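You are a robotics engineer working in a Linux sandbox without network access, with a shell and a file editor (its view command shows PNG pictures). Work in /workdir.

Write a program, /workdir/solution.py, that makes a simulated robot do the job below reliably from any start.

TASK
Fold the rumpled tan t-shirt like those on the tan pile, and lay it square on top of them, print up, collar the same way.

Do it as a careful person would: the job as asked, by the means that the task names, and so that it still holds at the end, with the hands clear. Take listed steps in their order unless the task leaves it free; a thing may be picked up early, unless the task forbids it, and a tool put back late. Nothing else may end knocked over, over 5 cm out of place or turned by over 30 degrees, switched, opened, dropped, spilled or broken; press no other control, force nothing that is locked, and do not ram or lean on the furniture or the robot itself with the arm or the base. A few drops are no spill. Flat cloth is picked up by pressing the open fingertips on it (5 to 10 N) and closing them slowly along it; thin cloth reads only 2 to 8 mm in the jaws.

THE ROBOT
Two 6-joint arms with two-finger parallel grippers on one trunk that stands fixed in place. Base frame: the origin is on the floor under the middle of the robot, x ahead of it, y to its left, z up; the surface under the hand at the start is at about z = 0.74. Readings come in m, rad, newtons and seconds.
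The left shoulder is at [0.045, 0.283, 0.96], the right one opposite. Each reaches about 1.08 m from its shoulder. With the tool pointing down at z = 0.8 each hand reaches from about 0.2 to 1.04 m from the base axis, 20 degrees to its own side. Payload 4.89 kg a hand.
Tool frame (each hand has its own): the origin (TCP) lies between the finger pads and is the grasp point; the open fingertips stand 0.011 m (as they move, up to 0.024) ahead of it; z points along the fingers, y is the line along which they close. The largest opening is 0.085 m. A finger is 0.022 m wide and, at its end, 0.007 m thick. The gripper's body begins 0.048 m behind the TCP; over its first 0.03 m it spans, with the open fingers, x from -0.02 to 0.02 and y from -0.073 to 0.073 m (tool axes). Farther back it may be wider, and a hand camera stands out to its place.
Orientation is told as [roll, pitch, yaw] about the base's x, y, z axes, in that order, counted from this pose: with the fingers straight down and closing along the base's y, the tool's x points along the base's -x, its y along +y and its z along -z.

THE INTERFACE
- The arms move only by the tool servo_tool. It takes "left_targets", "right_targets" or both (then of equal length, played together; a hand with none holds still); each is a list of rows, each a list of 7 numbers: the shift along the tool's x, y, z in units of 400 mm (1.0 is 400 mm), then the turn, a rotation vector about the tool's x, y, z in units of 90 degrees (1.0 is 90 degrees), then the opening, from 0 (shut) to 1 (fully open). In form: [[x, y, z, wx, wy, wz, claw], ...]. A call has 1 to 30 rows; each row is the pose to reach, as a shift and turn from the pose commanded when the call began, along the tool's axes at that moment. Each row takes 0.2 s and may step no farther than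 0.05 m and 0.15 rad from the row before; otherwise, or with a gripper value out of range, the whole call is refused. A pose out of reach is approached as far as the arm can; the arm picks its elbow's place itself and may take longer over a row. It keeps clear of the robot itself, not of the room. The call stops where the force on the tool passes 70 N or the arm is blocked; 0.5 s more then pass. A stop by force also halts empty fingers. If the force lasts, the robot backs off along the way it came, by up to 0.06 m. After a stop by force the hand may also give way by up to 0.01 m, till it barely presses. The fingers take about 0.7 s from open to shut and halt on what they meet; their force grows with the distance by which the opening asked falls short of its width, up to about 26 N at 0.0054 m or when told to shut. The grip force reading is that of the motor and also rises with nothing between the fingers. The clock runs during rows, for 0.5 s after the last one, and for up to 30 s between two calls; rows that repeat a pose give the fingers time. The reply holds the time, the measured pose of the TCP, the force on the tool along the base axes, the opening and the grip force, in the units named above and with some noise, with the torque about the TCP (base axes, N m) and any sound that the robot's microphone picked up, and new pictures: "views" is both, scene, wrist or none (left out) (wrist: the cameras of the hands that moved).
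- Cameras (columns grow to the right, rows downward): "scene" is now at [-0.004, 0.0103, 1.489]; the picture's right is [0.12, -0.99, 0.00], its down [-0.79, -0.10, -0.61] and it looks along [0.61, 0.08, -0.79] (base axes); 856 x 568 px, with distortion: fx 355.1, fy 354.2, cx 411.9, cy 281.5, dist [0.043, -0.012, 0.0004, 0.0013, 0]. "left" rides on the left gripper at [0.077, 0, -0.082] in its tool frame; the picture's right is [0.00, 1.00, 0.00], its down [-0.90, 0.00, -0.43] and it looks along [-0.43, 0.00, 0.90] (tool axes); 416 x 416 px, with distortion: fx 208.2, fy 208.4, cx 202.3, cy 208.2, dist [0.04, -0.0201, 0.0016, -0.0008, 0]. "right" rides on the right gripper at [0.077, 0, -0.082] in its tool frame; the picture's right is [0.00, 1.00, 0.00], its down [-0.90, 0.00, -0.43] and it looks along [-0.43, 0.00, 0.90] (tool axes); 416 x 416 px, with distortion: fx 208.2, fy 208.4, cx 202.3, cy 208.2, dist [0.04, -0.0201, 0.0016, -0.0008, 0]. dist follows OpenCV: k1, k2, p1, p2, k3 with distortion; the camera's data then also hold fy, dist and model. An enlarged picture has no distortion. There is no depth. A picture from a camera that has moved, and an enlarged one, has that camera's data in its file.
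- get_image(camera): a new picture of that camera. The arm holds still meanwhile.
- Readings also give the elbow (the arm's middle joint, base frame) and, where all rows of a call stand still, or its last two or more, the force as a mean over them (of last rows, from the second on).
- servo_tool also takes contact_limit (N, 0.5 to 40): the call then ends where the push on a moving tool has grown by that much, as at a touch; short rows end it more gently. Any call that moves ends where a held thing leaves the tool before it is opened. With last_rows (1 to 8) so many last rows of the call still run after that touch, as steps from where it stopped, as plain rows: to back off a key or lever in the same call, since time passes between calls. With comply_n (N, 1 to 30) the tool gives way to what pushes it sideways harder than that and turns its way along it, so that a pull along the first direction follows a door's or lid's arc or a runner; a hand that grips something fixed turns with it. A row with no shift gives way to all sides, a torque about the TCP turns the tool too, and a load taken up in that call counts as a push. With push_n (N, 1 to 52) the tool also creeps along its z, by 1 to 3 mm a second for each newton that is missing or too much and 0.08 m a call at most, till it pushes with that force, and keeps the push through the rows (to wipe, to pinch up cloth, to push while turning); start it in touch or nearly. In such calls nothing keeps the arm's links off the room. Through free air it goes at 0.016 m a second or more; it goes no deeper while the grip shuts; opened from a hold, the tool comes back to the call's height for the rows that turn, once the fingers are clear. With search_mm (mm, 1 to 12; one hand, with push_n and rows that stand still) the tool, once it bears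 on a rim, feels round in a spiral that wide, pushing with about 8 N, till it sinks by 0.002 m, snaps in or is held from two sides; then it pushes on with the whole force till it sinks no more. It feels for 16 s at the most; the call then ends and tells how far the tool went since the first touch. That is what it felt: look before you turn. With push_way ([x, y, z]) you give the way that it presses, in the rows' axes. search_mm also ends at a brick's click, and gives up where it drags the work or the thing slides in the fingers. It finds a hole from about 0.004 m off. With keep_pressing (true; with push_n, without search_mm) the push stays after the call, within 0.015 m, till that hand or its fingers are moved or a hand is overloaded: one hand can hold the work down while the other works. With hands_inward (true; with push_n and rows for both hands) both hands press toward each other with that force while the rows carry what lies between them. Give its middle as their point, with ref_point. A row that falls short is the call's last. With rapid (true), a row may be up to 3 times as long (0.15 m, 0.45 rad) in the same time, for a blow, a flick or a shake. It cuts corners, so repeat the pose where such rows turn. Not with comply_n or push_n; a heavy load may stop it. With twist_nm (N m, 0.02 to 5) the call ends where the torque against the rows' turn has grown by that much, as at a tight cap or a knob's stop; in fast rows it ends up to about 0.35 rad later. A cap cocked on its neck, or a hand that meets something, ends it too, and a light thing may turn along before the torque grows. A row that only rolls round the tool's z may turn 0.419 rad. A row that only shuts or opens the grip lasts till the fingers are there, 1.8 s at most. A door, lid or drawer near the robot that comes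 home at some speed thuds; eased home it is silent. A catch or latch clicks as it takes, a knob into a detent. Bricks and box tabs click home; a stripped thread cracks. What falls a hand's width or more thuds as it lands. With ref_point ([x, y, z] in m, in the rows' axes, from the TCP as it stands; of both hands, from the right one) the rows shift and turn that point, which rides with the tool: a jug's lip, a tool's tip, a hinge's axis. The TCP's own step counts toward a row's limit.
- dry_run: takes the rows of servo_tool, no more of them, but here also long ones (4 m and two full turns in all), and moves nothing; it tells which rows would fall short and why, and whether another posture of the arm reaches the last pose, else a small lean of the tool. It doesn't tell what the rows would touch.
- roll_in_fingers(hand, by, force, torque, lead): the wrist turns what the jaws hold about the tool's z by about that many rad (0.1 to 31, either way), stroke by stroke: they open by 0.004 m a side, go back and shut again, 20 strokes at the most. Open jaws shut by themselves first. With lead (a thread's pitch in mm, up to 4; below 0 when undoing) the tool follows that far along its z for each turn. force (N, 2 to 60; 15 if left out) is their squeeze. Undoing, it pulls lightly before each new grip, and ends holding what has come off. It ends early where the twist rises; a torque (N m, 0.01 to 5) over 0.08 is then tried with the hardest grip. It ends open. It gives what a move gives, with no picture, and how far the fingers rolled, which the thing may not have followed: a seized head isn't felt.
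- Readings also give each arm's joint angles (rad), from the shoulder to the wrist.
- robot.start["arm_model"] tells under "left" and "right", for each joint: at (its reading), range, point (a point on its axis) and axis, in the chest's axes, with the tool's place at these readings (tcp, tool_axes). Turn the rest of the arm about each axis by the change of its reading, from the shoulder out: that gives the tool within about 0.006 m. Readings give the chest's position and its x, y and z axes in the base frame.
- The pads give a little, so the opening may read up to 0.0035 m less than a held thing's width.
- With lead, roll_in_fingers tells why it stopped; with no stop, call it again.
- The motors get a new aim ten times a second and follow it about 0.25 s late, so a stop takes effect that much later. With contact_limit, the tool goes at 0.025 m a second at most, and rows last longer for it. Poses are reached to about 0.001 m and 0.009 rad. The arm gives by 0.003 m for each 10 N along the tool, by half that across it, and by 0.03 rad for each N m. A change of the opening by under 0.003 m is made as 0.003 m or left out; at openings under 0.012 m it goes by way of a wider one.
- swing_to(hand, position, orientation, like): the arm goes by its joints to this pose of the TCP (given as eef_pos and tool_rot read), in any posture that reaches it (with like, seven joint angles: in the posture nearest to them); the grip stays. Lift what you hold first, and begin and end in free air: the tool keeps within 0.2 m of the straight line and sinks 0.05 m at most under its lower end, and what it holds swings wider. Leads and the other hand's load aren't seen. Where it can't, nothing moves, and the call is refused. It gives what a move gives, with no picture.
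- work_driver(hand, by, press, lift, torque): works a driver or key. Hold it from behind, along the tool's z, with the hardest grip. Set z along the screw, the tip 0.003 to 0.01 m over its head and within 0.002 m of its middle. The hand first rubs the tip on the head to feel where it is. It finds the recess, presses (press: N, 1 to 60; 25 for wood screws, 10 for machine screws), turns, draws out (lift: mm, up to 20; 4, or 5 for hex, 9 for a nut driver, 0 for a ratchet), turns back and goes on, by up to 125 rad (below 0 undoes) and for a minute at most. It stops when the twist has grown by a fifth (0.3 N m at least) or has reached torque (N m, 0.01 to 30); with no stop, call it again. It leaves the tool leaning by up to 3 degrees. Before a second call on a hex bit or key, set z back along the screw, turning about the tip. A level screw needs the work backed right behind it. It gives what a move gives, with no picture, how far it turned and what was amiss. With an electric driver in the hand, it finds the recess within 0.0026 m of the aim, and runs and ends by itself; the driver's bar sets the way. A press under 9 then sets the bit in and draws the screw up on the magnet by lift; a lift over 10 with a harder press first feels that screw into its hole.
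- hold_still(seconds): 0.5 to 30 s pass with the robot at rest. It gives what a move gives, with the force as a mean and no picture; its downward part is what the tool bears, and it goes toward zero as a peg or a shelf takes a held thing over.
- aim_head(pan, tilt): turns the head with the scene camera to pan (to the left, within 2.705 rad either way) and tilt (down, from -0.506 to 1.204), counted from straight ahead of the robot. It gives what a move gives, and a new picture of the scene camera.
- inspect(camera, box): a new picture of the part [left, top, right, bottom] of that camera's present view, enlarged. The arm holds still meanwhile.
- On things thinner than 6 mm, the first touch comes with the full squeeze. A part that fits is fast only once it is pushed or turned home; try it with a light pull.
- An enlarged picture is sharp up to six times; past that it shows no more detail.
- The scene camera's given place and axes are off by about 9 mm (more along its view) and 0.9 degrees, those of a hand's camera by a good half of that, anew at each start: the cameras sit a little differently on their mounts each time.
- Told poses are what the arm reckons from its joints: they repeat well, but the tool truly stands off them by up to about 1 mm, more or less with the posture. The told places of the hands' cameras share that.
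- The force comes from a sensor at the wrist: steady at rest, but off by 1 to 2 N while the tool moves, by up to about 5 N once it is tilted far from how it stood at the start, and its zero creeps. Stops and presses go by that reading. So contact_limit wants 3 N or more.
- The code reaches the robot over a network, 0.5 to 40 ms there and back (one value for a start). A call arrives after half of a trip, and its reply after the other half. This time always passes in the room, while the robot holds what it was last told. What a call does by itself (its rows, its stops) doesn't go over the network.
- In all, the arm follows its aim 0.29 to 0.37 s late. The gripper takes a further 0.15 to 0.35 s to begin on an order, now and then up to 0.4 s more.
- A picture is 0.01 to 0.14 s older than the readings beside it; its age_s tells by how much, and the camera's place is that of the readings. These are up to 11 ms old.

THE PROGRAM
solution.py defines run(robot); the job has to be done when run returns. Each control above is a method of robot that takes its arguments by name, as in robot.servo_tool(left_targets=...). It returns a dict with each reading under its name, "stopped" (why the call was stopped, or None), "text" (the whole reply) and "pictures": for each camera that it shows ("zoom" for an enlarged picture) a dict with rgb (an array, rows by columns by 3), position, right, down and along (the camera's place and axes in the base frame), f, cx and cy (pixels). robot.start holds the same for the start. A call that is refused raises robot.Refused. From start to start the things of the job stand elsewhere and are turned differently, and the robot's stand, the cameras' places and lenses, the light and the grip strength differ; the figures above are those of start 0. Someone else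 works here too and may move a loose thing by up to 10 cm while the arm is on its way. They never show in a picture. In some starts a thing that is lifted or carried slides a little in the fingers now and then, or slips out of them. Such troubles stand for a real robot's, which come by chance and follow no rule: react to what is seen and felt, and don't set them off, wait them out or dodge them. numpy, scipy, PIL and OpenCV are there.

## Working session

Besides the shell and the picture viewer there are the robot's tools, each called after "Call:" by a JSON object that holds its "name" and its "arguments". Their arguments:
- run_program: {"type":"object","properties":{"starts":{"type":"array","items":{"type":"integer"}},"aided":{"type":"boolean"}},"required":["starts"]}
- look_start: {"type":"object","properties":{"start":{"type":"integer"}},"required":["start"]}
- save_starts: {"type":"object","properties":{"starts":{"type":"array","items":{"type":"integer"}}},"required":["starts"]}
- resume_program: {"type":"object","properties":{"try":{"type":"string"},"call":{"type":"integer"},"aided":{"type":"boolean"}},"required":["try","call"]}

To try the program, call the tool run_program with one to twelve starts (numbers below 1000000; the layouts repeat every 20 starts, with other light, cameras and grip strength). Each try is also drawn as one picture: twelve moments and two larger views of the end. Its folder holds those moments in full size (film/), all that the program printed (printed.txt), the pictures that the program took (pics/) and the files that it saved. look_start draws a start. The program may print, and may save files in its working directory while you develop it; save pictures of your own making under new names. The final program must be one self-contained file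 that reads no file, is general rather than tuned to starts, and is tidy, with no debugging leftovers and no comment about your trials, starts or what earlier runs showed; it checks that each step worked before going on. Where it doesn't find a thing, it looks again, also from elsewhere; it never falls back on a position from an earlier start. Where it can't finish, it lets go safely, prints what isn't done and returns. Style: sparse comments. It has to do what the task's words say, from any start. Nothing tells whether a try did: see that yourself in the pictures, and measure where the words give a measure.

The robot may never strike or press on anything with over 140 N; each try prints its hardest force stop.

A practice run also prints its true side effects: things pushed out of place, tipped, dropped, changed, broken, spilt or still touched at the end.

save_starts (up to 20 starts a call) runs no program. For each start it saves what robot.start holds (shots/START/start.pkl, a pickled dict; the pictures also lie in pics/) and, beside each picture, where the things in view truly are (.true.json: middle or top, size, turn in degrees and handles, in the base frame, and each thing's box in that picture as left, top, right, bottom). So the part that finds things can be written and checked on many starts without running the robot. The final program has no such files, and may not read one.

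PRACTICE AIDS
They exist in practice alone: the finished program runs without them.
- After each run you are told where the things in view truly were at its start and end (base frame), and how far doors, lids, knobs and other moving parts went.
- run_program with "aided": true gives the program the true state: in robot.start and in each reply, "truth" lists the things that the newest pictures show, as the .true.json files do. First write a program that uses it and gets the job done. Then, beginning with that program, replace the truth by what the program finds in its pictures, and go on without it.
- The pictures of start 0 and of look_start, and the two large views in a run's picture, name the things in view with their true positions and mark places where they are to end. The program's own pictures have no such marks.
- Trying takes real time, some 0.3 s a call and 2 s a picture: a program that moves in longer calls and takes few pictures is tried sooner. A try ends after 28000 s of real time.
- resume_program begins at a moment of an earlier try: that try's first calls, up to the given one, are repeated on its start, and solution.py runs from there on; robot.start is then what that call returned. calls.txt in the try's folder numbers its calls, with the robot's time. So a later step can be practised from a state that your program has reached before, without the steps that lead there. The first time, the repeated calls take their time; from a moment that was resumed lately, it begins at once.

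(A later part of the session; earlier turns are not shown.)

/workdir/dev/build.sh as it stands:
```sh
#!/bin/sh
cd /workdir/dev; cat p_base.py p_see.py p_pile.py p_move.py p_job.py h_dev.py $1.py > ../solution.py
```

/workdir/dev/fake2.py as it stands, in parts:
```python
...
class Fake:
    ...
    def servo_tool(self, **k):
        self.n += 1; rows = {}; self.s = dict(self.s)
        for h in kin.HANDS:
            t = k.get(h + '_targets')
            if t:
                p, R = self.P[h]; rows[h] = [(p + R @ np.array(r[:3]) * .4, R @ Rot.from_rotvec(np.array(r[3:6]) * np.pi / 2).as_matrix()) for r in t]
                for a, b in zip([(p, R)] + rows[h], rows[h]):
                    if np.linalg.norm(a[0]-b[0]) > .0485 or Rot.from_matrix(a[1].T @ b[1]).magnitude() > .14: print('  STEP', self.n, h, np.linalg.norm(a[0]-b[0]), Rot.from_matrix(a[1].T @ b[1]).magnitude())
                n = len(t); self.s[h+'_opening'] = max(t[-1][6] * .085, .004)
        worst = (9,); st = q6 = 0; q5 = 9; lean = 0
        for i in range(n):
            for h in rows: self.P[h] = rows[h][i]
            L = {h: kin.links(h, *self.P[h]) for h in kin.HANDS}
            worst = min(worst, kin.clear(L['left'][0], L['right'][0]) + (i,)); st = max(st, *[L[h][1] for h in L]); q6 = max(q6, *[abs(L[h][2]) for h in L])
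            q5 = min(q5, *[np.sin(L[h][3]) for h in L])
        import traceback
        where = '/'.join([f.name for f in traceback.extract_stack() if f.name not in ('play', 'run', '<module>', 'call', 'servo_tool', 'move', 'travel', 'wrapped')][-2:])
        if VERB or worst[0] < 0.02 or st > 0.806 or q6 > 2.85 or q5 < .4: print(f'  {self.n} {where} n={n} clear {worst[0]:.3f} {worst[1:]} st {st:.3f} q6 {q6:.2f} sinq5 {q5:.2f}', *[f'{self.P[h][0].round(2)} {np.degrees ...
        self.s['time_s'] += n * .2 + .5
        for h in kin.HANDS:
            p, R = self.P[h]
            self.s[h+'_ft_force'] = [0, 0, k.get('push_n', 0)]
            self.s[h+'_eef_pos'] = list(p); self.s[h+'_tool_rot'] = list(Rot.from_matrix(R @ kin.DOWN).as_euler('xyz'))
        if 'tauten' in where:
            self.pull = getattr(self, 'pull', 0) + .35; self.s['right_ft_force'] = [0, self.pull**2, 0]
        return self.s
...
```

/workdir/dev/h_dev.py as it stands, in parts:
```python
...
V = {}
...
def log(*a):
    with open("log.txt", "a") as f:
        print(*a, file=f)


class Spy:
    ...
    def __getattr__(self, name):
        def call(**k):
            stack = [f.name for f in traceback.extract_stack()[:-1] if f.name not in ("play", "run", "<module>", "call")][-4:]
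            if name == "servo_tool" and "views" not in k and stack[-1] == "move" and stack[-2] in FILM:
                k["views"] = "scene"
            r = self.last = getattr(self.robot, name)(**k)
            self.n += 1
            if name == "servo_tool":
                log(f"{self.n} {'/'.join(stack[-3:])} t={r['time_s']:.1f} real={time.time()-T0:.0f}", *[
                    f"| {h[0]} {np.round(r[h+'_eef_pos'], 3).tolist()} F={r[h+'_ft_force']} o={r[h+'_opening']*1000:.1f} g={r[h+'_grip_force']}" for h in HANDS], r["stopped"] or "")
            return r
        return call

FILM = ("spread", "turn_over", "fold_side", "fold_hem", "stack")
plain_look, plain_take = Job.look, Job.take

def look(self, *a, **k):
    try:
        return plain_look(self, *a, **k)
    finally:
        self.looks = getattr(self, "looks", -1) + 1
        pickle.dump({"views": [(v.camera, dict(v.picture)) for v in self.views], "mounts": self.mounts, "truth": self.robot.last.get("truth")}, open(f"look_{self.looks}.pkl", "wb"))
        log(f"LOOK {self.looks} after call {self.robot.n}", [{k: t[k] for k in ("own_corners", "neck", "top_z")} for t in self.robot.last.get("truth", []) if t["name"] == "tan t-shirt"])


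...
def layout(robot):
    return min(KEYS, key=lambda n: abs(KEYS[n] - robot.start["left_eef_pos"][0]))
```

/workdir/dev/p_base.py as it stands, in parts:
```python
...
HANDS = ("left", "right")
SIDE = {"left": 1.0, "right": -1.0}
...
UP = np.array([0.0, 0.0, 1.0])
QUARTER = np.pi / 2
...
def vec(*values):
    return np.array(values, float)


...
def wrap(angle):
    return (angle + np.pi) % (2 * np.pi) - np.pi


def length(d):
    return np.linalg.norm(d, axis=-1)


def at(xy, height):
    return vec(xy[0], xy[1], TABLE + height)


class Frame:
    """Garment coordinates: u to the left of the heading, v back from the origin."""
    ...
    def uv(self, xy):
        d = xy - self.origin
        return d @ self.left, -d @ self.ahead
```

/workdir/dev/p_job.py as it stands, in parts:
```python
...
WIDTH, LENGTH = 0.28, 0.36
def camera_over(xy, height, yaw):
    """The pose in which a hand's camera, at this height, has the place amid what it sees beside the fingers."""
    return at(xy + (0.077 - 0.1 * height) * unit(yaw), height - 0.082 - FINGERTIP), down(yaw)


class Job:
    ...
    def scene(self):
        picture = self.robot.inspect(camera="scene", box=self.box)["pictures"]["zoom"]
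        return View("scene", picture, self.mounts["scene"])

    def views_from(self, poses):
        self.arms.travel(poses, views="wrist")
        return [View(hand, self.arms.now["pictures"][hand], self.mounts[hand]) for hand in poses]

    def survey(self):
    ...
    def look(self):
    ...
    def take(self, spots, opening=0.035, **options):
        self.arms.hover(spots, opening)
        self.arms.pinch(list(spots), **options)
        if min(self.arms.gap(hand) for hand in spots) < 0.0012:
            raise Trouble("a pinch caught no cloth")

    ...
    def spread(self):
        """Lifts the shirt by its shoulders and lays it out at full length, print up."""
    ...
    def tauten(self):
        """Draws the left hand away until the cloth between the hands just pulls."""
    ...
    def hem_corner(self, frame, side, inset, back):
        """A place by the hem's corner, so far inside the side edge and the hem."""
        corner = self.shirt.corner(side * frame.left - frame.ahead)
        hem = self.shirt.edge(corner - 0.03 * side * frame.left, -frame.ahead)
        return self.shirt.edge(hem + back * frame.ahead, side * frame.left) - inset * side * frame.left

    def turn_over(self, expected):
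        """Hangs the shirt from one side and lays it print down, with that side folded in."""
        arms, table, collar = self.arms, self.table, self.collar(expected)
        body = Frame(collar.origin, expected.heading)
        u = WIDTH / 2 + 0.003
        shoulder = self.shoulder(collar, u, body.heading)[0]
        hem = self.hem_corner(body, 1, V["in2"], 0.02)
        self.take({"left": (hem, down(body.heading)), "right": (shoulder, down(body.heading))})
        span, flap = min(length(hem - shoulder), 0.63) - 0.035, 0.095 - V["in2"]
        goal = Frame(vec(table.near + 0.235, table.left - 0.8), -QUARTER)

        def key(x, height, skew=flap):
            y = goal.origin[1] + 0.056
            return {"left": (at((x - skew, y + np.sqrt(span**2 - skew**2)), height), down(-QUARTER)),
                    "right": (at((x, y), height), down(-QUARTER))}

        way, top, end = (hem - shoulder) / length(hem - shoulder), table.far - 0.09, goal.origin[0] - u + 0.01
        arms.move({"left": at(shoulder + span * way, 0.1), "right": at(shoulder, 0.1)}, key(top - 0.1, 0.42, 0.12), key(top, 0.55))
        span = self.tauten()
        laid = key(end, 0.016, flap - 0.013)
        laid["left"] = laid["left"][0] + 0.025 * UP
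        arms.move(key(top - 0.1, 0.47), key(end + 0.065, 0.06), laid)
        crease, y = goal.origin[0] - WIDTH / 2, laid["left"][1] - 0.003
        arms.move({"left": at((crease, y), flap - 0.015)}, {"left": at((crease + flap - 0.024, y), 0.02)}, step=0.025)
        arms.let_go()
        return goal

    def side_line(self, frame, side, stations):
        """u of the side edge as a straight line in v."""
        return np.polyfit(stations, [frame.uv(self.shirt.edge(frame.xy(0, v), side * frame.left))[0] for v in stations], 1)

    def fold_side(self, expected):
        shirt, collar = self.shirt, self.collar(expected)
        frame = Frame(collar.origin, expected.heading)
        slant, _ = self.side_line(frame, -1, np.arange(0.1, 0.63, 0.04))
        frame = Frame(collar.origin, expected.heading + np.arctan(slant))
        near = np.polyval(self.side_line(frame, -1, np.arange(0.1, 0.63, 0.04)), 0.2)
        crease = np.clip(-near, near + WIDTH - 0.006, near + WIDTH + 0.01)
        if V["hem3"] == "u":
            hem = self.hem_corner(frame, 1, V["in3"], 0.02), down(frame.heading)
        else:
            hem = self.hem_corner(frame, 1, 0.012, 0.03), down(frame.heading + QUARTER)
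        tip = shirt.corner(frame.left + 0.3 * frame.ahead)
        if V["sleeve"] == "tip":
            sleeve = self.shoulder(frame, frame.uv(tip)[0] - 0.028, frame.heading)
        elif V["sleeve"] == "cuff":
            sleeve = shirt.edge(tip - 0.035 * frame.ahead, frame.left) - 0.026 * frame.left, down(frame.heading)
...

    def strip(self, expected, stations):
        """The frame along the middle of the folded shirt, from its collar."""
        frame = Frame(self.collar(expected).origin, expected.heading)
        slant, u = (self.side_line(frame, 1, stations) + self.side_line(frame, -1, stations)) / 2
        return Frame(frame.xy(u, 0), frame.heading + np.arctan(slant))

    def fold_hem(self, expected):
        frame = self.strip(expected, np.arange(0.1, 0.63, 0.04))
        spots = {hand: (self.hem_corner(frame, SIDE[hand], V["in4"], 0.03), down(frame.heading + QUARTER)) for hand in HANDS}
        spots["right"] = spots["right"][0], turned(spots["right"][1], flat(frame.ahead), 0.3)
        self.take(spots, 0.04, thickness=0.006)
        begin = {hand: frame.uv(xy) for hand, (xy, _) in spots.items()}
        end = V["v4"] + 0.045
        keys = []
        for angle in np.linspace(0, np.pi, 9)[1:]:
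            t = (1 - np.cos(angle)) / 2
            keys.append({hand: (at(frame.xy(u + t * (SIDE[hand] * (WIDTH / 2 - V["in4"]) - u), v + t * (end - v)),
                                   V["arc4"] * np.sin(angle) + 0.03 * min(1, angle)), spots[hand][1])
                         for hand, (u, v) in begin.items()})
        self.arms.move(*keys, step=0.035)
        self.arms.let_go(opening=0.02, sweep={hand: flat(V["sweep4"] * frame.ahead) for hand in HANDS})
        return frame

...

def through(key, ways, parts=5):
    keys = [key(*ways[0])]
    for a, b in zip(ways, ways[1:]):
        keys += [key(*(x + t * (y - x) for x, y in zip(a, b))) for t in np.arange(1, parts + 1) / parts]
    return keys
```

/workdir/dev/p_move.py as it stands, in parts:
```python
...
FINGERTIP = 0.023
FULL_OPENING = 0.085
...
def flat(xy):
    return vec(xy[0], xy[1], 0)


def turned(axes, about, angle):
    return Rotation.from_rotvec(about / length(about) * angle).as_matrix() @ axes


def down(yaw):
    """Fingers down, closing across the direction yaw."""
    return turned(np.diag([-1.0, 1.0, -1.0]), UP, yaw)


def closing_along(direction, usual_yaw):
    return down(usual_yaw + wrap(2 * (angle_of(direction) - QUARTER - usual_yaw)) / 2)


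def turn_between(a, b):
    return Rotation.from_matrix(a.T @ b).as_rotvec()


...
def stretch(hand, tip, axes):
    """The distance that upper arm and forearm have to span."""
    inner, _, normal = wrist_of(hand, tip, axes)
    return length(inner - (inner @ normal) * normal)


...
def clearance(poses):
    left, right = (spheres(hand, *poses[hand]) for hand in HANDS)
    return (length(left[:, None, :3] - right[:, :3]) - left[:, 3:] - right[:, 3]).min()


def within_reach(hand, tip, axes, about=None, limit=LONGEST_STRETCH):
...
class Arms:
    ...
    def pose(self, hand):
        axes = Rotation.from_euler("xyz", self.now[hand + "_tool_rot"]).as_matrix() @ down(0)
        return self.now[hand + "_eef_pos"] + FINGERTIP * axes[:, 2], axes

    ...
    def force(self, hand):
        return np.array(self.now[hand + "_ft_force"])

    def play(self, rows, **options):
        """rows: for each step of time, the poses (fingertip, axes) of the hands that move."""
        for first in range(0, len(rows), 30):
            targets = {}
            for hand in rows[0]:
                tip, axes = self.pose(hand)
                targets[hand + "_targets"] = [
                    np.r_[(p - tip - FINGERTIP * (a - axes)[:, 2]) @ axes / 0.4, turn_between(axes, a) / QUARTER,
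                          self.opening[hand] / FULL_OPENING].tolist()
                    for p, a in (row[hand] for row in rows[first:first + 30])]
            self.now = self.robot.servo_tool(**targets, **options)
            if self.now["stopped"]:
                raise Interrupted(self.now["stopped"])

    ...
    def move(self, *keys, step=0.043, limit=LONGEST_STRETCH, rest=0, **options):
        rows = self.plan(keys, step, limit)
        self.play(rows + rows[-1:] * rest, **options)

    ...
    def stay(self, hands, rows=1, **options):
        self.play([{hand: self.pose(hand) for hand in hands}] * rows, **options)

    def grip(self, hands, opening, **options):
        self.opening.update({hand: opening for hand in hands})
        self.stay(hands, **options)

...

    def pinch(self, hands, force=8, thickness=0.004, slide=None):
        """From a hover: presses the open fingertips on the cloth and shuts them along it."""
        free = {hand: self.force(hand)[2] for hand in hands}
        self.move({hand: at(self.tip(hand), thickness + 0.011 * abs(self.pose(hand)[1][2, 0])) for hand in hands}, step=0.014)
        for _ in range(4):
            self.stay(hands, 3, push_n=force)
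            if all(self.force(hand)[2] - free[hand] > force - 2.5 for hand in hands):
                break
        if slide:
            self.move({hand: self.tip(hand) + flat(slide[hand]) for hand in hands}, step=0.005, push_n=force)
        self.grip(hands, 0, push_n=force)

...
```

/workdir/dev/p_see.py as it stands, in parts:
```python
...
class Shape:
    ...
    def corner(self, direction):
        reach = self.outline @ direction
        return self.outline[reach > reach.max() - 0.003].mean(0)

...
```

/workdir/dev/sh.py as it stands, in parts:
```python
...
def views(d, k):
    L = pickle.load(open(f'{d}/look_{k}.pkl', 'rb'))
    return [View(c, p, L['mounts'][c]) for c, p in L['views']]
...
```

```bash
cd /workdir
cp dev/p_job.py dev/old_job6.py
python - <<'E'
import re
p='/workdir/dev/p_move.py'; s=open(p).read()
s=s.replace('''    def play(self, rows, **options):
        """rows: for each step of time, the poses (fingertip, axes) of the hands that move."""
        for first in range(0, len(rows), 30):
            targets = {}
            for hand in rows[0]:
                tip, axes = self.pose(hand)
                targets[hand + "_targets"] = [
                    np.r_[(p - tip - FINGERTIP * (a - axes)[:, 2]) @ axes / 0.4, turn_between(axes, a) / QUARTER,
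                          self.opening[hand] / FULL_OPENING].tolist()
                    for p, a in (row[hand] for row in rows[first:first + 30])]
''','''    def play(self, rows, openings=None, **options):
        """rows: for each step of time, the poses (fingertip, axes) of the hands that move."""
        for first in range(0, len(rows), 30):
            targets = {}
            for hand in rows[0]:
                tip, axes = self.pose(hand)
                claws = openings or [self.opening[hand]] * 30
                targets[hand + "_targets"] = [
                    np.r_[(p - tip - FINGERTIP * (a - axes)[:, 2]) @ axes / 0.4, turn_between(axes, a) / QUARTER, claw / FULL_OPENING].tolist()
                    for (p, a), claw in zip((row[hand] for row in rows[first:first + 30]), claws)]
''')
a=s.index('    def pinch(')
s=s[:a]+'''    def press(self, hands, force, free):
        for _ in range(4):
            self.stay(hands, 3, push_n=force)
            if all(self.force(hand)[2] - free[hand] > 0.68 * force for hand in hands):
                break

    def pinch(self, hands, force=8, thickness=0.004, towards=None):
        """From a hover: presses the open fingertips on the cloth and shuts them along it.

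        The finger on the side that towards gives stays in its place."""
        free = {hand: self.force(hand)[2] for hand in hands}
        self.move({hand: at(self.tip(hand), thickness + 0.011 * abs(self.pose(hand)[1][2, 0])) for hand in hands}, step=0.014)
        self.press(hands, force, free)
        if towards:
            wide = self.opening[hands[0]]
            gaps = np.linspace(wide, 0.014, 5)[1:].tolist()
            self.play([{hand: (self.tip(hand) + flat(towards[hand]) * (wide - gap) / 2, self.pose(hand)[1]) for hand in hands}
                       for gap in gaps], gaps, push_n=force)
        self.grip(hands, 0, push_n=force)

    def let_go(self, hands=HANDS, opening=0.025, sweep=None):
        self.grip(hands, opening)
        clear = {hand: self.tip(hand) + (sweep[hand] if sweep else 0) for hand in hands}
        self.move(clear, {hand: clear[hand] - 0.03 * self.pose(hand)[1][:, 2] + 0.06 * UP for hand in hands}, step=0.016 if sweep else 0.025)
'''
open(p,'w').write(s)

p='/workdir/dev/p_job.py'; s=open(p).read()
a=s.index('    def turn_over('); b=s.index('    def side_line(')
s=s[:a]+'''    def turn_over(self, expected):
        """Hangs the shirt from one side and lays it print down, with that side folded in."""
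        arms, table, collar = self.arms, self.table, self.collar(expected)
        body = Frame(collar.origin, expected.heading)
        u = V["u2"]
        shoulder = self.shoulder(collar, u, body.heading)[0]
        hem = self.hem_corner(body, 1, 0.016, 0.02)
        self.take({"left": (hem, down(body.heading)), "right": (shoulder, down(body.heading))})
        span, flap = min(length(hem - shoulder), 0.585), 0.219 - u
        goal = Frame(vec(table.near + 0.235, table.left - 0.8), -QUARTER)

        def key(x, height, skew=flap, rise=0.0):
            y = goal.origin[1] + 0.056
            return {"left": (at((x - skew, y + np.sqrt(span**2 - skew**2 - rise**2)), height + rise), down(-QUARTER)),
                    "right": (at((x, y), height), down(-QUARTER))}

        way, top, end = (hem - shoulder) / length(hem - shoulder), table.far - 0.085, goal.origin[0] - u + 0.015
        rise = V["rise2"]
        skew = flap - rise
        arms.move({"left": at(shoulder + span * way, 0.1), "right": at(shoulder, 0.1)}, key(top - 0.1, 0.42, 0.12), key(top, 0.53, skew, rise))
        span = self.tauten()
        laid = key(end, 0.016, flap - 0.013)
        laid["left"] = laid["left"][0] + 0.025 * UP
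        arms.move(key(end + 0.38 + V["drag2"], 0.39, skew, rise), key(end + 0.06 + V["drag2"] / 2, 0.06, skew, rise), laid)
        crease, y = goal.origin[0] - WIDTH / 2, laid["left"][1] - 0.006
        arms.move({"left": at((crease, y), flap - 0.01)}, {"left": at((crease + flap - 0.015, y), 0.02)}, step=0.025)
        arms.let_go(opening=0.02, sweep={"left": vec(0, 0, 0), "right": vec(-V["sweep2"], 0, 0)})
        return goal

'''+s[b:]
a=s.index('        if V["hem3"]'); b=s.index('    def strip(')
s=s[:a]+'''        hem = self.hem_corner(frame, 1, 0.012, 0.02), down(frame.heading)
        tip = shirt.corner(frame.left + 0.3 * frame.ahead)
        sleeve = self.shoulder(frame, min(frame.uv(tip)[0] - 0.028, V["u3"]), frame.heading)
        spots = {"left": hem, "right": (sleeve[0], closing_along(sleeve[1][:, 1], -1.0))}
        self.take(spots)
        keys = [{} for _ in range(8)]
        for hand, (xy, axes) in spots.items():
            u, v = frame.uv(xy)
            loose = u - crease - 0.0175 * abs(axes[:2, 1] @ frame.left) - 0.007
            for key, angle in zip(keys, np.linspace(0, np.pi, 9)[1:]):
                across = crease + np.cos(angle) * (u - crease if angle < QUARTER else loose)
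                along = v + SIDE[hand] * V["taut3"] / 2 * np.sqrt(abs(np.sin(angle)))
                key[hand] = at(frame.xy(across, along), V["arc3"] * loose * np.sin(angle) + 0.022 * min(1, angle)), axes
        self.arms.move(*keys, step=0.03)
        self.arms.let_go()
        return frame

'''+s[b:]
a=s.index('    def fold_hem('); b=s.index('def through(')
s=s[:a]+'''    def take_shoulders(self, frame, sides, yaws, slant, bite, opening, **options):
        """Pinches the two corners beside the collar; gives the corners."""
        corners, spots, inward = {}, {}, {}
        for hand, side in sides.items():
            corners[hand] = self.shirt.corner(side * frame.left + 0.7 * frame.ahead)
            inward[hand] = -np.cos(slant) * side * frame.left - np.sin(slant) * frame.ahead
            aside = np.interp(slant, [0, 0.6, QUARTER], [0.008, 0, -0.012]) * (np.sin(slant) * side * frame.left - np.cos(slant) * frame.ahead)
            spots[hand] = corners[hand] + aside + (bite - opening / 2) * inward[hand], closing_along(inward[hand], yaws[hand])
        self.take(spots, opening, towards=inward, **options)
        return corners

    def lay_down(self, outward, press, sweep):
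        arms = self.arms
        if press:
            arms.stay(HANDS, 2)
            arms.press(HANDS, press, {hand: arms.force(hand)[2] for hand in HANDS})
        arms.let_go(opening=0.02, sweep={hand: flat(sweep * outward[hand]) for hand in HANDS})

    def fold_in_half(self, expected):
        """Takes the shoulders over to the corners of the hem, which brings the print on top."""
        arms = self.arms
        frame = self.strip(expected, np.arange(0.1, 0.63, 0.04))
        hems = {hand: frame.uv(self.hem_corner(frame, SIDE[hand], 0, 0.0 + 0.02)) for hand in HANDS}
        slant = V["slant4"]
        corners = self.take_shoulders(frame, SIDE, {"left": 0.5, "right": -0.5}, slant, V["bite4"], V["bite4"] + 0.007, thickness=0.006)
        begin = {hand: frame.uv(arms.tip(hand)[:2]) for hand in HANDS}
        half = (begin["left"][0] - begin["right"][0] + V["taut4"]) / 2
        middle = (hems["left"][0] + hems["right"][0]) / 2
        keys = []
        for angle in np.linspace(0, np.pi, 11)[1:]:
            t, key = (1 - np.cos(angle)) / 2, {}
            for hand, (u, v) in begin.items():
                end = hems[hand][1] + 0.02 - (v - frame.uv(corners[hand])[1]) - V["short4"]
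                yaw = frame.heading + QUARTER + SIDE[hand] * (QUARTER - slant) * (1 - 2 * V["twist4"] * angle / np.pi)
                axes = turned(down(yaw), flat(frame.ahead), -SIDE[hand] * V["tilt4"] * t**2)
                centre = (1 - t) * (u - SIDE[hand] * half) + t * middle if angle > 0.4 else u - SIDE[hand] * half
                key[hand] = at(frame.xy(SIDE[hand] * half + t * middle + (1 - t) * (begin["left"][0] + begin["right"][0]) / 2, v + t * (end - v)),
                               V["arc4"] * np.sin(angle) + 0.022 * min(1, angle)), axes
            keys.append(key)
        arms.move(*keys, step=0.035)
        goal = Frame((arms.tip("left") + arms.tip("right"))[:2] / 2 - 0.05 * frame.ahead, frame.heading + np.pi)
        self.lay_down({hand: np.cos(slant) * SIDE[hand] * frame.left - np.sin(slant) * frame.ahead for hand in HANDS}, V["press4"], V["sweep4"])
        return goal

    def stack(self, expected):
        """Takes all layers at the corners beside the collar and lays the shirt on the pile."""
        arms, pile = self.arms, self.pile
        frame = Frame((self.shirt.collar(expected) or expected).origin, expected.heading)
        slant = V["slant5"]
        corners = self.take_shoulders(frame, SIDE, {"left": 1.0, "right": 2.0}, slant, V["bite5"], V["bite5"] + 0.007, force=V["f5"], thickness=0.01)
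        begin = (arms.tip("left") + arms.tip("right"))[:2] / 2
        half = (length(arms.tip("left") - arms.tip("right")) + V["taut5"]) / 2
        v = 0.04 + frame.uv(begin)[1] - frame.uv((corners["left"] + corners["right"]) / 2)[1]
        hang = LENGTH - v

        def key(xy, height, heading, slant_left, tilt):
            travel, yaws = Frame(xy, heading), {"left": -slant_left, "right": slant}
            return {hand: (at(travel.xy(SIDE[hand] * half, 0), height),
                           turned(down(heading + yaws[hand]), flat(travel.ahead), -SIDE[hand] * tilt)) for hand in HANDS}

        top, heading = pile.frame, wrap(frame.heading)
        ways = [(begin, 0.04, heading, slant, 0),
                (frame.xy(0, 0.2), 0.22, heading - 0.15, slant, 0),
                (frame.xy(0, 0.33), hang + 0.04, heading - 0.5, slant, 0.1),
                (top.xy(0.3, LENGTH - 0.08), hang + pile.height + 0.06, top.heading + 0.3, slant, 0.1),
                (top.xy(0, LENGTH + 0.005), hang + pile.height + 0.04, top.heading, slant, 0.1)]
        arms.move(*through(key, ways), limit=0.8)
        ways = [(top.xy(0, LENGTH + 0.005), hang + pile.height, top.heading, slant, 0.1),
                (top.xy(0, v + 0.05), pile.height + 0.06, top.heading, 0, V["tilt5"]),
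                (top.xy(0, v), pile.height + 0.02, top.heading, 0, V["tilt5"])]
        arms.move(*through(key, ways), step=0.03, limit=0.805)
        self.lay_down({"left": top.left, "right": np.sin(slant) * top.ahead - np.cos(slant) * top.left}, 0, V["sweep5"])

    def look_at_pile(self):
        middle = self.pile.frame.xy(0, LENGTH / 2)
        self.views = self.views_from({"left": camera_over((0.55, 0.2), 0.5, -QUARTER), "right": camera_over(middle, 0.45, QUARTER)})[1:]
        self.views += self.views_from({"right": camera_over(middle + (0.1, 0.45), 0.5, 0)})
        self.views.insert(0, self.scene())


'''+s[b:]
s=s.replace('''                centre = (1 - t) * (u - SIDE[hand] * half) + t * middle if angle > 0.4 else u - SIDE[hand] * half
''','')
open(p,'w').write(s)

p='/workdir/dev/h_dev.py'; s=open(p).read()
s=s.replace('"fold_hem"','"fold_in_half"')
s=s.replace('''r["stopped"] or "")
''','''r["stopped"] or "", *[l for l in r.get("text", "").splitlines() if "short" in l or "reach" in l or "clear" in l][:2])
''')
s=s.replace('''def look(self, *a, **k):
    try:
        return plain_look(self, *a, **k)''','''def look(self, *a, how=plain_look, **k):
    try:
        return how(self, *a, **k)''')
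s=s.replace('''("own_corners", "neck", "top_z")''','''("corners", "own_corners", "neck", "top_z")''')
open(p,'w').write(s)
E
cat > dev/r7.py <<'E'


ORDER = [0, 1, 2, 3, 4, 8, 13, 15, 5, 12, 19, 10]
OPTIONS = dict(
    u1=(0.19,), pull=(1.2, 2.0), u2=(0.15, 0.15, 0.156), rise2=(0, 0, 0.04, 0.04), drag2=(0.03, 0.03, 0.03, 0.03, 0.05, 0.05, 0.05, 0.05), sweep2=(0.025, 0.025, 0.025, 0, 0),
    u3=(0.275, 0.29, 0.26), taut3=(0.012, 0.024), arc3=(0.35, 0.35, 0.5, 0.5),
    slant4=(0.6, 0.6, 0.15, 1.3), bite4=(0.028, 0.022, 0.028), taut4=(0.004, 0.004, 0.004, 0.004, 0.012, 0.012, 0.012, 0.012), short4=(0.004,), twist4=(1, 1, 1, 1, 0, 1, 0, 1, 1, 0.5, 0.5, 1),
    tilt4=(0.3,), arc4=(0.22, 0.22, 0.22, 0.14, 0.14), press4=(0, 2), sweep4=(0.03, 0.03, 0.03, 0.0, 0.03),
    slant5=(0.6, 0.2, 0.6), bite5=(0.035, 0.035, 0.028, 0.042), f5=(10,), taut5=(0.004, 0.012), tilt5=(0.5,), sweep5=(0.03,))


def run(robot):
    n = ORDER.index(layout(robot))
    V.update({k: v[n % len(v)] for k, v in OPTIONS.items()})
    log(V)
    job = Job(Spy(robot))
    try:
        job.survey()
        p = job.pile
        log("PILE", p.height, p.size, p.frame.origin, p.frame.heading, "TABLE", job.table.near, job.table.far, job.table.left)
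        job.look()
        frame = job.spread()
        for step in (job.turn_over, job.fold_side, job.fold_in_half, job.stack):
            job.look()
            frame = step(frame)
        job.look(how=Job.look_at_pile)
    except Trouble as e:
        print("trouble", e)
        log("TROUBLE", e)
E
python - <<'E'
p='/workdir/dev/fake2.py'; s=open(p).read()
s=s.replace("q5 = 9; lean = 0","q5 = 9; lean = 0; mn = 9")
s=s.replace("            q5 = min(","            mn = min(mn, *[L[h][1] for h in L]); q5 = min(")
s=s.replace("or q5 < .4:","or q5 < .4 or mn < .19:").replace("st {st:.3f}","st {mn:.3f}..{st:.3f}")
open(p,'w').write(s)
E
dev/build.sh r7; python dev/fake2.py 0 1 2 3 4 5 12 19 10 13
```

```text
start 0 [0 0]
  26 turn_over n=18 clear 0.381 (1, 1, 14) st 0.164..0.775 q6 1.69 sinq5 1.00 [0.31 0.32 0.8 ] 0 [ 0.37 -0.31  0.78] 0
  27 turn_over n=5 clear 0.382 (1, 1, 2) st 0.190..0.259 q6 1.67 sinq5 1.00 [0.42 0.31 0.78] 0 [ 0.37 -0.31  0.78] 0
  29 turn_over/let_go n=8 clear 0.373 (1, 1, 7) st 0.187..0.295 q6 1.64 sinq5 1.00 [0.42 0.31 0.87] 0 [ 0.35 -0.31  0.87] 0
  44 fold_in_half n=29 clear 0.007 (0, 5, 26) st 0.221..0.784 q6 1.53 sinq5 0.77 [0.64 0.31 0.78] 17 [0.37 0.31 0.78] 17
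  45 grip/stay n=1 clear 0.017 (0, 5, 0) st 0.554..0.658 q6 1.00 sinq5 0.97 [0.64 0.31 0.78] 17 [0.37 0.31 0.78] 17
  46 lay_down/let_go n=8 clear -0.040 (0, 5, 7) st 0.565..0.676 q6 1.03 sinq5 0.96 [0.67 0.33 0.87] 17 [0.34 0.33 0.87] 17
  47 look/views_from n=16 clear -0.033 (0, 5, 0) st 0.588..0.693 q6 1.46 sinq5 0.97 [0.67 0.22 1.16] 0 [ 0.67 -0.2   1.16] 0
  54 stack n=3 clear -0.012 (4, 1, 2) st 0.505..0.797 q6 1.78 sinq5 1.00 [ 0.33 -0.44  1.14] 23 [ 0.33 -0.69  1.14] 6
  55 stack n=16 clear -0.001 (4, 1, 0) st 0.482..0.804 q6 1.78 sinq5 0.93 [ 0.64 -0.43  0.82] 37 [ 0.64 -0.69  0.82] 29
  time 139 calls 59
start 1 [0 0]
  27 turn_over n=18 clear 0.380 (1, 1, 14) st 0.161..0.775 q6 1.73 sinq5 1.00 [0.31 0.33 0.8 ] 0 [ 0.37 -0.31  0.78] 0
  28 turn_over n=5 clear 0.382 (1, 1, 0) st 0.186..0.256 q6 1.71 sinq5 1.00 [0.42 0.32 0.78] 0 [ 0.37 -0.31  0.78] 0
  30 turn_over/let_go n=8 clear 0.372 (1, 1, 7) st 0.187..0.292 q6 1.67 sinq5 1.00 [0.42 0.32 0.87] 0 [ 0.34 -0.31  0.87] 0
  45 fold_in_half n=29 clear 0.001 (0, 5, 26) st 0.215..0.784 q6 1.52 sinq5 0.77 [0.64 0.31 0.78] 17 [0.37 0.31 0.78] 17
  46 lay_down/stay n=2 clear 0.012 (0, 5, 0) st 0.558..0.660 q6 1.01 sinq5 0.97 [0.64 0.31 0.78] 17 [0.37 0.31 0.78] 17
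  47 press/stay n=3 clear 0.012 (0, 5, 0) st 0.558..0.660 q6 1.01 sinq5 0.97 [0.64 0.31 0.78] 17 [0.37 0.31 0.78] 17
  48 grip/stay n=1 clear 0.012 (0, 5, 0) st 0.558..0.660 q6 1.01 sinq5 0.97 [0.64 0.31 0.78] 17 [0.37 0.31 0.78] 17
  49 lay_down/let_go n=8 clear -0.043 (0, 5, 7) st 0.569..0.678 q6 1.03 sinq5 0.96 [0.67 0.33 0.87] 17 [0.34 0.33 0.87] 17
  50 look/views_from n=16 clear -0.040 (0, 5, 0) st 0.588..0.693 q6 1.46 sinq5 0.97 [0.67 0.22 1.16] 0 [ 0.67 -0.2   1.16] 0
  56 stack n=30 clear -0.015 (4, 1, 29) st 0.229..0.798 q6 1.51 sinq5 0.99 [ 0.33 -0.44  1.15] 23 [ 0.33 -0.69  1.15] 6
  57 stack n=16 clear -0.004 (4, 1, 0) st 0.486..0.804 q6 1.38 sinq5 0.93 [ 0.64 -0.43  0.82] 38 [ 0.65 -0.69  0.82] 29
  time 142 calls 61
start 2 [0 0]
  26 turn_over n=18 clear 0.380 (1, 1, 13) st 0.164..0.774 q6 1.69 sinq5 0.99 [0.31 0.32 0.8 ] 0 [ 0.36 -0.31  0.78] 0
  27 turn_over n=5 clear 0.382 (1, 1, 2) st 0.187..0.253 q6 1.67 sinq5 1.00 [0.41 0.31 0.78] 0 [ 0.36 -0.31  0.78] 0
  29 turn_over/let_go n=8 clear 0.372 (1, 1, 7) st 0.181..0.290 q6 1.64 sinq5 1.00 [0.41 0.31 0.87] 0 [ 0.34 -0.31  0.87] 0
  44 fold_in_half n=26 clear 0.012 (0, 5, 22) st 0.227..0.784 q6 2.06 sinq5 0.97 [0.63 0.31 0.78] 17 [0.38 0.31 0.78] 17
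  46 lay_down/let_go n=8 clear -0.046 (0, 5, 7) st 0.565..0.666 q6 1.46 sinq5 0.96 [0.67 0.32 0.87] 17 [0.34 0.32 0.87] 17
  47 look/views_from n=16 clear -0.035 (0, 5, 0) st 0.587..0.693 q6 1.47 sinq5 0.97 [0.67 0.22 1.16] 0 [ 0.67 -0.2   1.16] 0
  54 stack n=4 clear -0.017 (4, 1, 3) st 0.508..0.799 q6 1.79 sinq5 1.00 [ 0.33 -0.44  1.15] 22 [ 0.33 -0.7   1.15] 6
  55 stack n=16 clear -0.005 (4, 1, 0) st 0.488..0.804 q6 1.79 sinq5 0.93 [ 0.64 -0.43  0.82] 37 [ 0.65 -0.7   0.82] 29
  time 140 calls 59
start 3 [0 0]
  27 turn_over n=18 clear 0.380 (1, 1, 13) st 0.161..0.775 q6 1.73 sinq5 0.99 [0.31 0.33 0.8 ] 0 [ 0.37 -0.31  0.78] 0
  28 turn_over n=5 clear 0.382 (1, 1, 0) st 0.186..0.256 q6 1.71 sinq5 1.00 [0.42 0.32 0.78] 0 [ 0.37 -0.31  0.78] 0
  40 take/hover n=15 clear -0.025 (3, 5, 14) st 0.234..0.783 q6 1.31 sinq5 0.85 [ 0.62 -0.32  0.83] 34 [ 0.38 -0.32  0.83] 0
  41 take/pinch n=5 clear -0.025 (3, 5, 0) st 0.210..0.783 q6 1.12 sinq5 0.85 [ 0.62 -0.32  0.77] 34 [ 0.38 -0.32  0.77] 0
  42 press/stay n=3 clear -0.024 (3, 5, 0) st 0.210..0.782 q6 1.12 sinq5 0.85 [ 0.62 -0.32  0.77] 34 [ 0.38 -0.32  0.77] 0
  43 take/pinch n=4 clear -0.029 (3, 5, 3) st 0.212..0.779 q6 1.11 sinq5 0.85 [ 0.62 -0.31  0.77] 34 [ 0.38 -0.31  0.77] 0
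  44 grip/stay n=1 clear -0.029 (3, 5, 0) st 0.217..0.772 q6 1.11 sinq5 0.85 [ 0.62 -0.31  0.77] 34 [ 0.38 -0.31  0.77] 0
  45 fold_in_half n=24 clear -0.006 (4, 5, 0) st 0.220..0.784 q6 1.09 sinq5 0.91 [0.64 0.3  0.78] 17 [0.37 0.3  0.78] 17
  46 lay_down/stay n=2 clear 0.013 (0, 5, 0) st 0.558..0.652 q6 0.78 sinq5 0.97 [0.64 0.3  0.78] 17 [0.37 0.3  0.78] 17
  47 press/stay n=3 clear 0.013 (0, 5, 0) st 0.558..0.652 q6 0.78 sinq5 0.97 [0.64 0.3  0.78] 17 [0.37 0.3  0.78] 17
  48 grip/stay n=1 clear 0.013 (0, 5, 0) st 0.558..0.652 q6 0.78 sinq5 0.97 [0.64 0.3  0.78] 17 [0.37 0.3  0.78] 17
  49 lay_down/let_go n=6 clear -0.020 (0, 5, 5) st 0.562..0.660 q6 0.79 sinq5 0.97 [0.65 0.3  0.87] 17 [0.36 0.3  0.87] 17
  50 look/views_from n=16 clear -0.000 (0, 5, 0) st 0.579..0.693 q6 1.46 sinq5 0.97 [0.67 0.22 1.16] 0 [ 0.67 -0.2   1.16] 0
  56 stack n=30 clear 0.000 (4, 1, 29) st 0.238..0.797 q6 1.73 sinq5 0.94 [ 0.33 -0.41  1.14] 17 [ 0.35 -0.65  1.14] 6
  57 stack n=1 clear -0.009 (4, 1, 0) st 0.513..0.796 q6 1.78 sinq5 1.00 [ 0.33 -0.45  1.14] 23 [ 0.33 -0.69  1.14] 6
  58 stack n=16 clear 0.000 (4, 0, 0) st 0.479..0.804 q6 1.78 sinq5 0.93 [ 0.63 -0.43  0.82] 37 [ 0.64 -0.69  0.82] 29
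  time 140 calls 62
start 4 [0 0]
  26 turn_over n=18 clear 0.382 (1, 1, 13) st 0.164..0.779 q6 1.69 sinq5 1.00 [0.31 0.32 0.8 ] 0 [ 0.37 -0.31  0.78] 0
  27 turn_over n=5 clear 0.382 (1, 1, 2) st 0.190..0.259 q6 1.67 sinq5 1.00 [0.42 0.31 0.78] 0 [ 0.37 -0.31  0.78] 0
  44 fold_in_half n=27 clear -0.000 (0, 5, 25) st 0.214..0.784 q6 2.04 sinq5 0.77 [0.64 0.31 0.78] 17 [0.36 0.31 0.78] 17
  45 grip/stay n=1 clear 0.008 (0, 5, 0) st 0.562..0.659 q6 2.04 sinq5 0.97 [0.64 0.31 0.78] 17 [0.36 0.31 0.78] 17
  46 lay_down/let_go n=8 clear -0.047 (0, 5, 7) st 0.573..0.677 q6 2.09 sinq5 0.96 [0.68 0.33 0.87] 17 [0.33 0.33 0.87] 17
  47 look/views_from n=30 clear -0.041 (0, 5, 0) st 0.567..0.687 q6 2.09 sinq5 0.96 [0.67 0.22 1.16] 0 [0.5  0.06 1.02] 11
  54 stack n=30 clear -0.012 (4, 1, 29) st 0.231..0.796 q6 1.51 sinq5 0.99 [ 0.33 -0.45  1.15] 24 [ 0.33 -0.69  1.15] 6
  55 stack n=16 clear -0.003 (4, 1, 0) st 0.484..0.805 q6 1.38 sinq5 0.92 [ 0.64 -0.43  0.81] 39 [ 0.65 -0.69  0.82] 29
  time 143 calls 59
start 5 [ 0.05 -0.05]
  46 lay_down/let_go n=6 clear -0.002 (0, 5, 5) st 0.616..0.639 q6 0.93 sinq5 0.97 [0.69 0.26 0.87] 17 [0.42 0.26 0.87] 17
  55 stack n=17 clear 0.028 (4, 0, 0) st 0.530..0.837 q6 1.73 sinq5 0.90 [ 0.68 -0.48  0.81] 61 [ 0.69 -0.74  0.82] 29
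  56 grip/stay n=1 clear 0.229 (1, 0, 0) st 0.675..0.837 q6 1.46 sinq5 0.90 [ 0.68 -0.48  0.81] 61 [ 0.69 -0.74  0.82] 29
  57 lay_down/let_go n=8 clear 0.233 (1, 0, 1) st 0.689..0.825 q6 1.48 sinq5 0.88 [ 0.67 -0.42  0.88] 61 [ 0.71 -0.78  0.9 ] 29
  time 140 calls 59
start 12 [0.1 0.1]
  49 lay_down/let_go n=8 clear -0.028 (0, 4, 7) st 0.658..0.784 q6 1.05 sinq5 0.97 [0.77 0.43 0.87] 17 [0.44 0.42 0.87] 20
  50 look/views_from n=16 clear -0.024 (0, 5, 0) st 0.696..0.784 q6 1.62 sinq5 0.98 [0.77 0.32 1.16] 0 [ 0.77 -0.1   1.16] 3
  51 take/hover n=21 clear 0.148 (6, 5, 15) st 0.317..0.849 q6 1.53 sinq5 0.53 [0.48 0.41 0.83] 0 [0.74 0.39 0.82] 66
  52 take/pinch n=5 clear 0.168 (6, 5, 4) st 0.301..0.857 q6 1.53 sinq5 0.53 [0.48 0.41 0.77] 0 [0.74 0.39 0.77] 66
  53 press/stay n=3 clear 0.168 (6, 5, 0) st 0.301..0.857 q6 1.53 sinq5 0.53 [0.48 0.41 0.77] 0 [0.74 0.39 0.77] 66
  54 take/pinch n=4 clear 0.146 (6, 5, 3) st 0.304..0.854 q6 1.53 sinq5 0.53 [0.49 0.41 0.77] 0 [0.73 0.38 0.77] 66
  55 grip/stay n=1 clear 0.146 (6, 5, 0) st 0.313..0.843 q6 1.53 sinq5 0.53 [0.49 0.41 0.77] 0 [0.73 0.38 0.77] 66
  56 stack n=30 clear 0.081 (6, 5, 6) st 0.313..0.829 q6 1.53 sinq5 0.62 [ 0.46 -0.15  1.16] 6 [ 0.51 -0.4   1.16] 6
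  time 143 calls 62
start 19 [0.1 0. ]
  44 fold_in_half n=28 clear 0.012 (1, 5, 22) st 0.317..0.784 q6 2.02 sinq5 0.80 [0.74 0.31 0.78] 17 [0.47 0.31 0.78] 17
  46 lay_down/let_go n=8 clear -0.051 (0, 5, 7) st 0.671..0.711 q6 0.99 sinq5 0.97 [0.78 0.32 0.87] 17 [0.43 0.32 0.87] 17
  47 look/views_from n=16 clear -0.044 (0, 5, 0) st 0.632..0.770 q6 1.48 sinq5 0.97 [0.77 0.22 1.16] 0 [ 0.77 -0.2   1.16] 0
  55 stack n=17 clear 0.081 (4, 1, 0) st 0.539..0.828 q6 1.18 sinq5 0.88 [ 0.74 -0.42  0.81] 62 [ 0.75 -0.7   0.82] 29
  56 grip/stay n=1 clear 0.248 (6, 6, 0) st 0.697..0.828 q6 0.97 sinq5 0.88 [ 0.74 -0.42  0.81] 62 [ 0.75 -0.7   0.82] 29
  57 lay_down/let_go n=8 clear 0.257 (1, 0, 0) st 0.708..0.817 q6 1.01 sinq5 0.86 [ 0.73 -0.37  0.88] 62 [ 0.76 -0.74  0.9 ] 29
  time 142 calls 59
start 10 [0.   0.05]
  27 turn_over n=18 clear 0.354 (1, 1, 17) st 0.148..0.776 q6 1.95 sinq5 0.99 [0.31 0.38 0.8 ] 0 [ 0.36 -0.26  0.78] 0
  28 turn_over n=5 clear 0.361 (1, 1, 0) st 0.171..0.239 q6 1.90 sinq5 1.00 [0.41 0.37 0.78] 0 [ 0.36 -0.26  0.78] 0
  45 fold_in_half n=24 clear 0.004 (0, 5, 20) st 0.249..0.775 q6 0.96 sinq5 0.96 [0.64 0.35 0.78] 17 [0.37 0.35 0.78] 17
  46 lay_down/stay n=2 clear 0.020 (0, 5, 0) st 0.551..0.699 q6 0.81 sinq5 0.96 [0.64 0.35 0.78] 17 [0.37 0.35 0.78] 17
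  47 press/stay n=3 clear 0.020 (0, 5, 0) st 0.551..0.699 q6 0.81 sinq5 0.96 [0.64 0.35 0.78] 17 [0.37 0.35 0.78] 17
  48 grip/stay n=1 clear 0.020 (0, 5, 0) st 0.551..0.699 q6 0.81 sinq5 0.96 [0.64 0.35 0.78] 17 [0.37 0.35 0.78] 17
  49 lay_down/let_go n=8 clear -0.034 (0, 4, 7) st 0.554..0.732 q6 0.85 sinq5 0.96 [0.66 0.38 0.87] 17 [0.35 0.38 0.87] 17
  50 look/views_from n=16 clear -0.011 (0, 5, 0) st 0.588..0.708 q6 1.54 sinq5 0.97 [0.67 0.27 1.16] 0 [ 0.67 -0.15  1.16] 0
  57 stack n=4 clear -0.002 (4, 1, 3) st 0.487..0.799 q6 1.72 sinq5 1.00 [ 0.33 -0.4   1.14] 14 [ 0.33 -0.64  1.14] 6
  58 stack n=16 clear 0.008 (4, 1, 0) st 0.456..0.802 q6 1.72 sinq5 0.94 [ 0.63 -0.39  0.82] 29 [ 0.64 -0.64  0.82] 29
  time 141 calls 62
start 13 [0 0]
  26 turn_over n=19 clear 0.382 (1, 1, 13) st 0.164..0.779 q6 1.69 sinq5 0.99 [0.31 0.32 0.8 ] 0 [ 0.37 -0.31  0.78] 0
  27 turn_over n=5 clear 0.382 (1, 1, 2) st 0.190..0.259 q6 1.67 sinq5 1.00 [0.42 0.31 0.78] 0 [ 0.37 -0.31  0.78] 0
  29 turn_over/let_go n=8 clear 0.373 (1, 1, 7) st 0.187..0.295 q6 1.64 sinq5 1.00 [0.42 0.31 0.87] 0 [ 0.34 -0.31  0.87] 0
  44 fold_in_half n=25 clear 0.005 (0, 5, 22) st 0.229..0.783 q6 2.48 sinq5 0.97 [0.64 0.31 0.78] 17 [0.37 0.31 0.78] 17
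  45 grip/stay n=1 clear 0.016 (0, 5, 0) st 0.555..0.661 q6 2.48 sinq5 0.97 [0.64 0.31 0.78] 17 [0.37 0.31 0.78] 17
  46 lay_down/let_go n=8 clear -0.049 (0, 5, 7) st 0.569..0.665 q6 2.53 sinq5 0.96 [0.68 0.32 0.87] 17 [0.33 0.32 0.87] 17
  47 look/views_from n=24 clear -0.051 (0, 5, 0) st 0.555..0.693 q6 2.37 sinq5 0.97 [0.67 0.22 1.16] 0 [ 0.67 -0.2   1.16] 0
  54 stack n=4 clear -0.017 (4, 1, 3) st 0.508..0.799 q6 1.79 sinq5 1.00 [ 0.33 -0.44  1.15] 22 [ 0.33 -0.7   1.15] 6
  55 stack n=16 clear -0.005 (4, 1, 0) st 0.488..0.804 q6 1.79 sinq5 0.93 [ 0.64 -0.43  0.82] 37 [ 0.65 -0.7   0.82] 29
  time 142 calls 59
```

```bash
cd /workdir; cat > /tmp/k.py <<'E'
exec(open('dev/p_base.py').read()+open('dev/p_move.py').read())
for dx,dy in ((0,0),(.05,-.05),(.1,0),(.1,.1),(0,.05),(0,-.05)):
  for y in (-.31,-.26,.29,.35):
    out=[]
    for name,(xl,xr) in (('Lfar',(.625,.385)),('Lnear',(.385,.625))):
        P={}
        for h,x in (('left',xl),('right',xr)):
            tip=at((x+dx,y+dy),.005); ax=down(-QUARTER)
            P[h]=(tip,within_reach(h,tip,ax,ax[:,1],.79))
        out.append(f"{name} cl {clearance(P):.3f} "+' '.join(f"{h[0]}:{np.degrees(np.arccos(-P[h][1][2,2])):.0f}/{stretch(h,*P[h]):.2f}" for h in HANDS))
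    print(dx,dy,y,' | '.join(out))
E
python /tmp/k.py
```

```text
0 0 -0.31 Lfar cl 0.090 l:7/0.79 r:0/0.22 | Lnear cl 0.000 l:0/0.69 r:0/0.46
0 0 -0.26 Lfar cl 0.072 l:0/0.78 r:0/0.24 | Lnear cl 0.000 l:0/0.64 r:0/0.47
0 0 0.29 Lfar cl 0.000 l:0/0.47 r:0/0.67 | Lnear cl 0.084 l:0/0.23 r:3/0.79
0 0 0.35 Lfar cl 0.003 l:0/0.46 r:0/0.73 | Lnear cl 0.092 l:0/0.21 r:16/0.79
0.05 -0.05 -0.31 Lfar cl 0.098 l:30/0.79 r:0/0.26 | Lnear cl 0.003 l:0/0.76 r:0/0.51
0.05 -0.05 -0.26 Lfar cl 0.093 l:17/0.79 r:0/0.27 | Lnear cl 0.000 l:0/0.71 r:0/0.51
0.05 -0.05 0.29 Lfar cl 0.001 l:0/0.53 r:0/0.65 | Lnear cl 0.067 l:0/0.30 r:1/0.79
0.05 -0.05 0.35 Lfar cl 0.000 l:0/0.51 r:0/0.70 | Lnear cl 0.092 l:0/0.27 r:15/0.79
0.1 0 -0.31 Lfar cl 0.098 l:30/0.79 r:0/0.32 | Lnear cl 0.000 l:0/0.74 r:0/0.56
0.1 0 -0.26 Lfar cl 0.093 l:17/0.79 r:0/0.34 | Lnear cl 0.000 l:0/0.69 r:0/0.57
0.1 0 0.29 Lfar cl 0.000 l:0/0.57 r:0/0.72 | Lnear cl 0.095 l:0/0.33 r:24/0.79
0.1 0 0.35 Lfar cl 0.002 l:0/0.56 r:0/0.77 | Lnear cl 0.108 l:0/0.31 r:45/0.79
0.1 0.1 -0.31 Lfar cl 0.069 l:6/0.79 r:0/0.36 | Lnear cl 0.002 l:0/0.65 r:0/0.59
0.1 0.1 -0.26 Lfar cl 0.049 l:0/0.77 r:0/0.38 | Lnear cl 0.007 l:0/0.61 r:0/0.60
0.1 0.1 0.29 Lfar cl 0.002 l:0/0.55 r:5/0.79 | Lnear cl 0.108 l:0/0.31 r:46/0.82
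0.1 0.1 0.35 Lfar cl 0.016 l:0/0.55 r:18/0.79 | Lnear cl 0.108 l:0/0.31 r:46/0.86
0 0.05 -0.31 Lfar cl 0.072 l:0/0.78 r:0/0.24 | Lnear cl 0.000 l:0/0.64 r:0/0.47
0 0.05 -0.26 Lfar cl 0.065 l:0/0.74 r:0/0.27 | Lnear cl 0.003 l:0/0.60 r:0/0.49
0 0.05 0.29 Lfar cl 0.002 l:0/0.46 r:0/0.72 | Lnear cl 0.092 l:0/0.21 r:14/0.79
0 0.05 0.35 Lfar cl 0.008 l:0/0.45 r:0/0.77 | Lnear cl 0.098 l:0/0.20 r:30/0.79
0 -0.05 -0.31 Lfar cl 0.093 l:18/0.79 r:0/0.21 | Lnear cl 0.003 l:0/0.74 r:0/0.45
0 -0.05 -0.26 Lfar cl 0.090 l:7/0.79 r:0/0.22 | Lnear cl 0.000 l:0/0.69 r:0/0.46
0 -0.05 0.29 Lfar cl 0.001 l:0/0.48 r:0/0.63 | Lnear cl 0.069 l:0/0.25 r:0/0.76
0 -0.05 0.35 Lfar cl 0.000 l:0/0.46 r:0/0.68 | Lnear cl 0.088 l:0/0.23 r:5/0.79
```

```bash
cd /workdir; cat > /tmp/k.py <<'E'
exec(open('dev/p_base.py').read()+open('dev/p_move.py').read())
fr=Frame((0,0),-QUARTER)
for (cx,y) in ((.505,.29),(.545,.39),(.545,.29),(.505,.24)):
  print(cx,y)
  for tl in (0,.3,.6):
    out=[]
    for tr in (0,.1,.2,.3,.4):
        cl=[]
        for du,h in ((0,.02),(.03,.02),(.03,.08)):
            P={}
            for hand,t in (('left',tl),('right',tr)):
                tip=at((cx+SIDE[hand]*(.118+du),y),h); ax=turned(down(-SIDE[hand]*QUARTER),flat(fr.ahead),-SIDE[hand]*t)
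                P[hand]=(tip,within_reach(hand,tip,ax))
            cl.append(clearance(P))
        out.append('/'.join(f'{c*1000:3.0f}' for c in cl))
    print('  tl',tl,' | '.join(out))
E
python /tmp/k.py
```

```text
0.505 0.29
  tl 0  -4/ 56/ 56 |  22/ 56/ 52 |  47/ 33/ 28 |  47/ 11/  3 |  26/ -6/-15
  tl 0.3  81/ 51/ 40 |  66/ 29/ 15 |  43/  7/ -8 |  24/-10/-28 |   6/-27/-46
  tl 0.6  40/  2/-22 |  19/-18/-39 |   2/-34/-61 | -15/-47/-69 | -25/-60/-88
0.545 0.39
  tl 0   2/ 41/ 24 |  28/ 45/ 31 |  51/ 31/ 16 |  48/ 23/  6 |  38/ 13/ -6
  tl 0.3  48/ 36/ 16 |  53/ 25/  5 |  44/ 17/ -6 |  34/  8/-16 |  29/  3/-23
  tl 0.6  28/ -1/-28 |  22/ -7/-36 |  14/-15/-46 |   9/-18/-50 |   6/-22/-57
0.545 0.29
  tl 0  -4/ 56/ 56 |  22/ 72/ 67 |  47/ 50/ 41 |  66/ 30/ 21 |  49/ 13/ -0
  tl 0.3  79/ 59/ 45 |  77/ 37/ 21 |  56/ 19/  2 |  39/  1/-19 |  22/-10/-33
  tl 0.6  40/ -3/-29 |  20/-19/-46 |   5/-35/-62 |  -9/-43/-76 | -20/-54/-76
0.505 0.24
  tl 0  -3/ 57/ 57 |  24/ 64/ 59 |  48/ 41/ 36 |  57/ 22/ 13 |  37/  4/ -6
  tl 0.3  82/ 56/ 44 |  71/ 35/ 21 |  51/ 14/ -2 |  31/ -1/-18 |  16/-17/-35
  tl 0.6  42/  5/-18 |  24/-14/-36 |   6/-25/-51 |  -8/-40/-60 | -18/-47/-69
```

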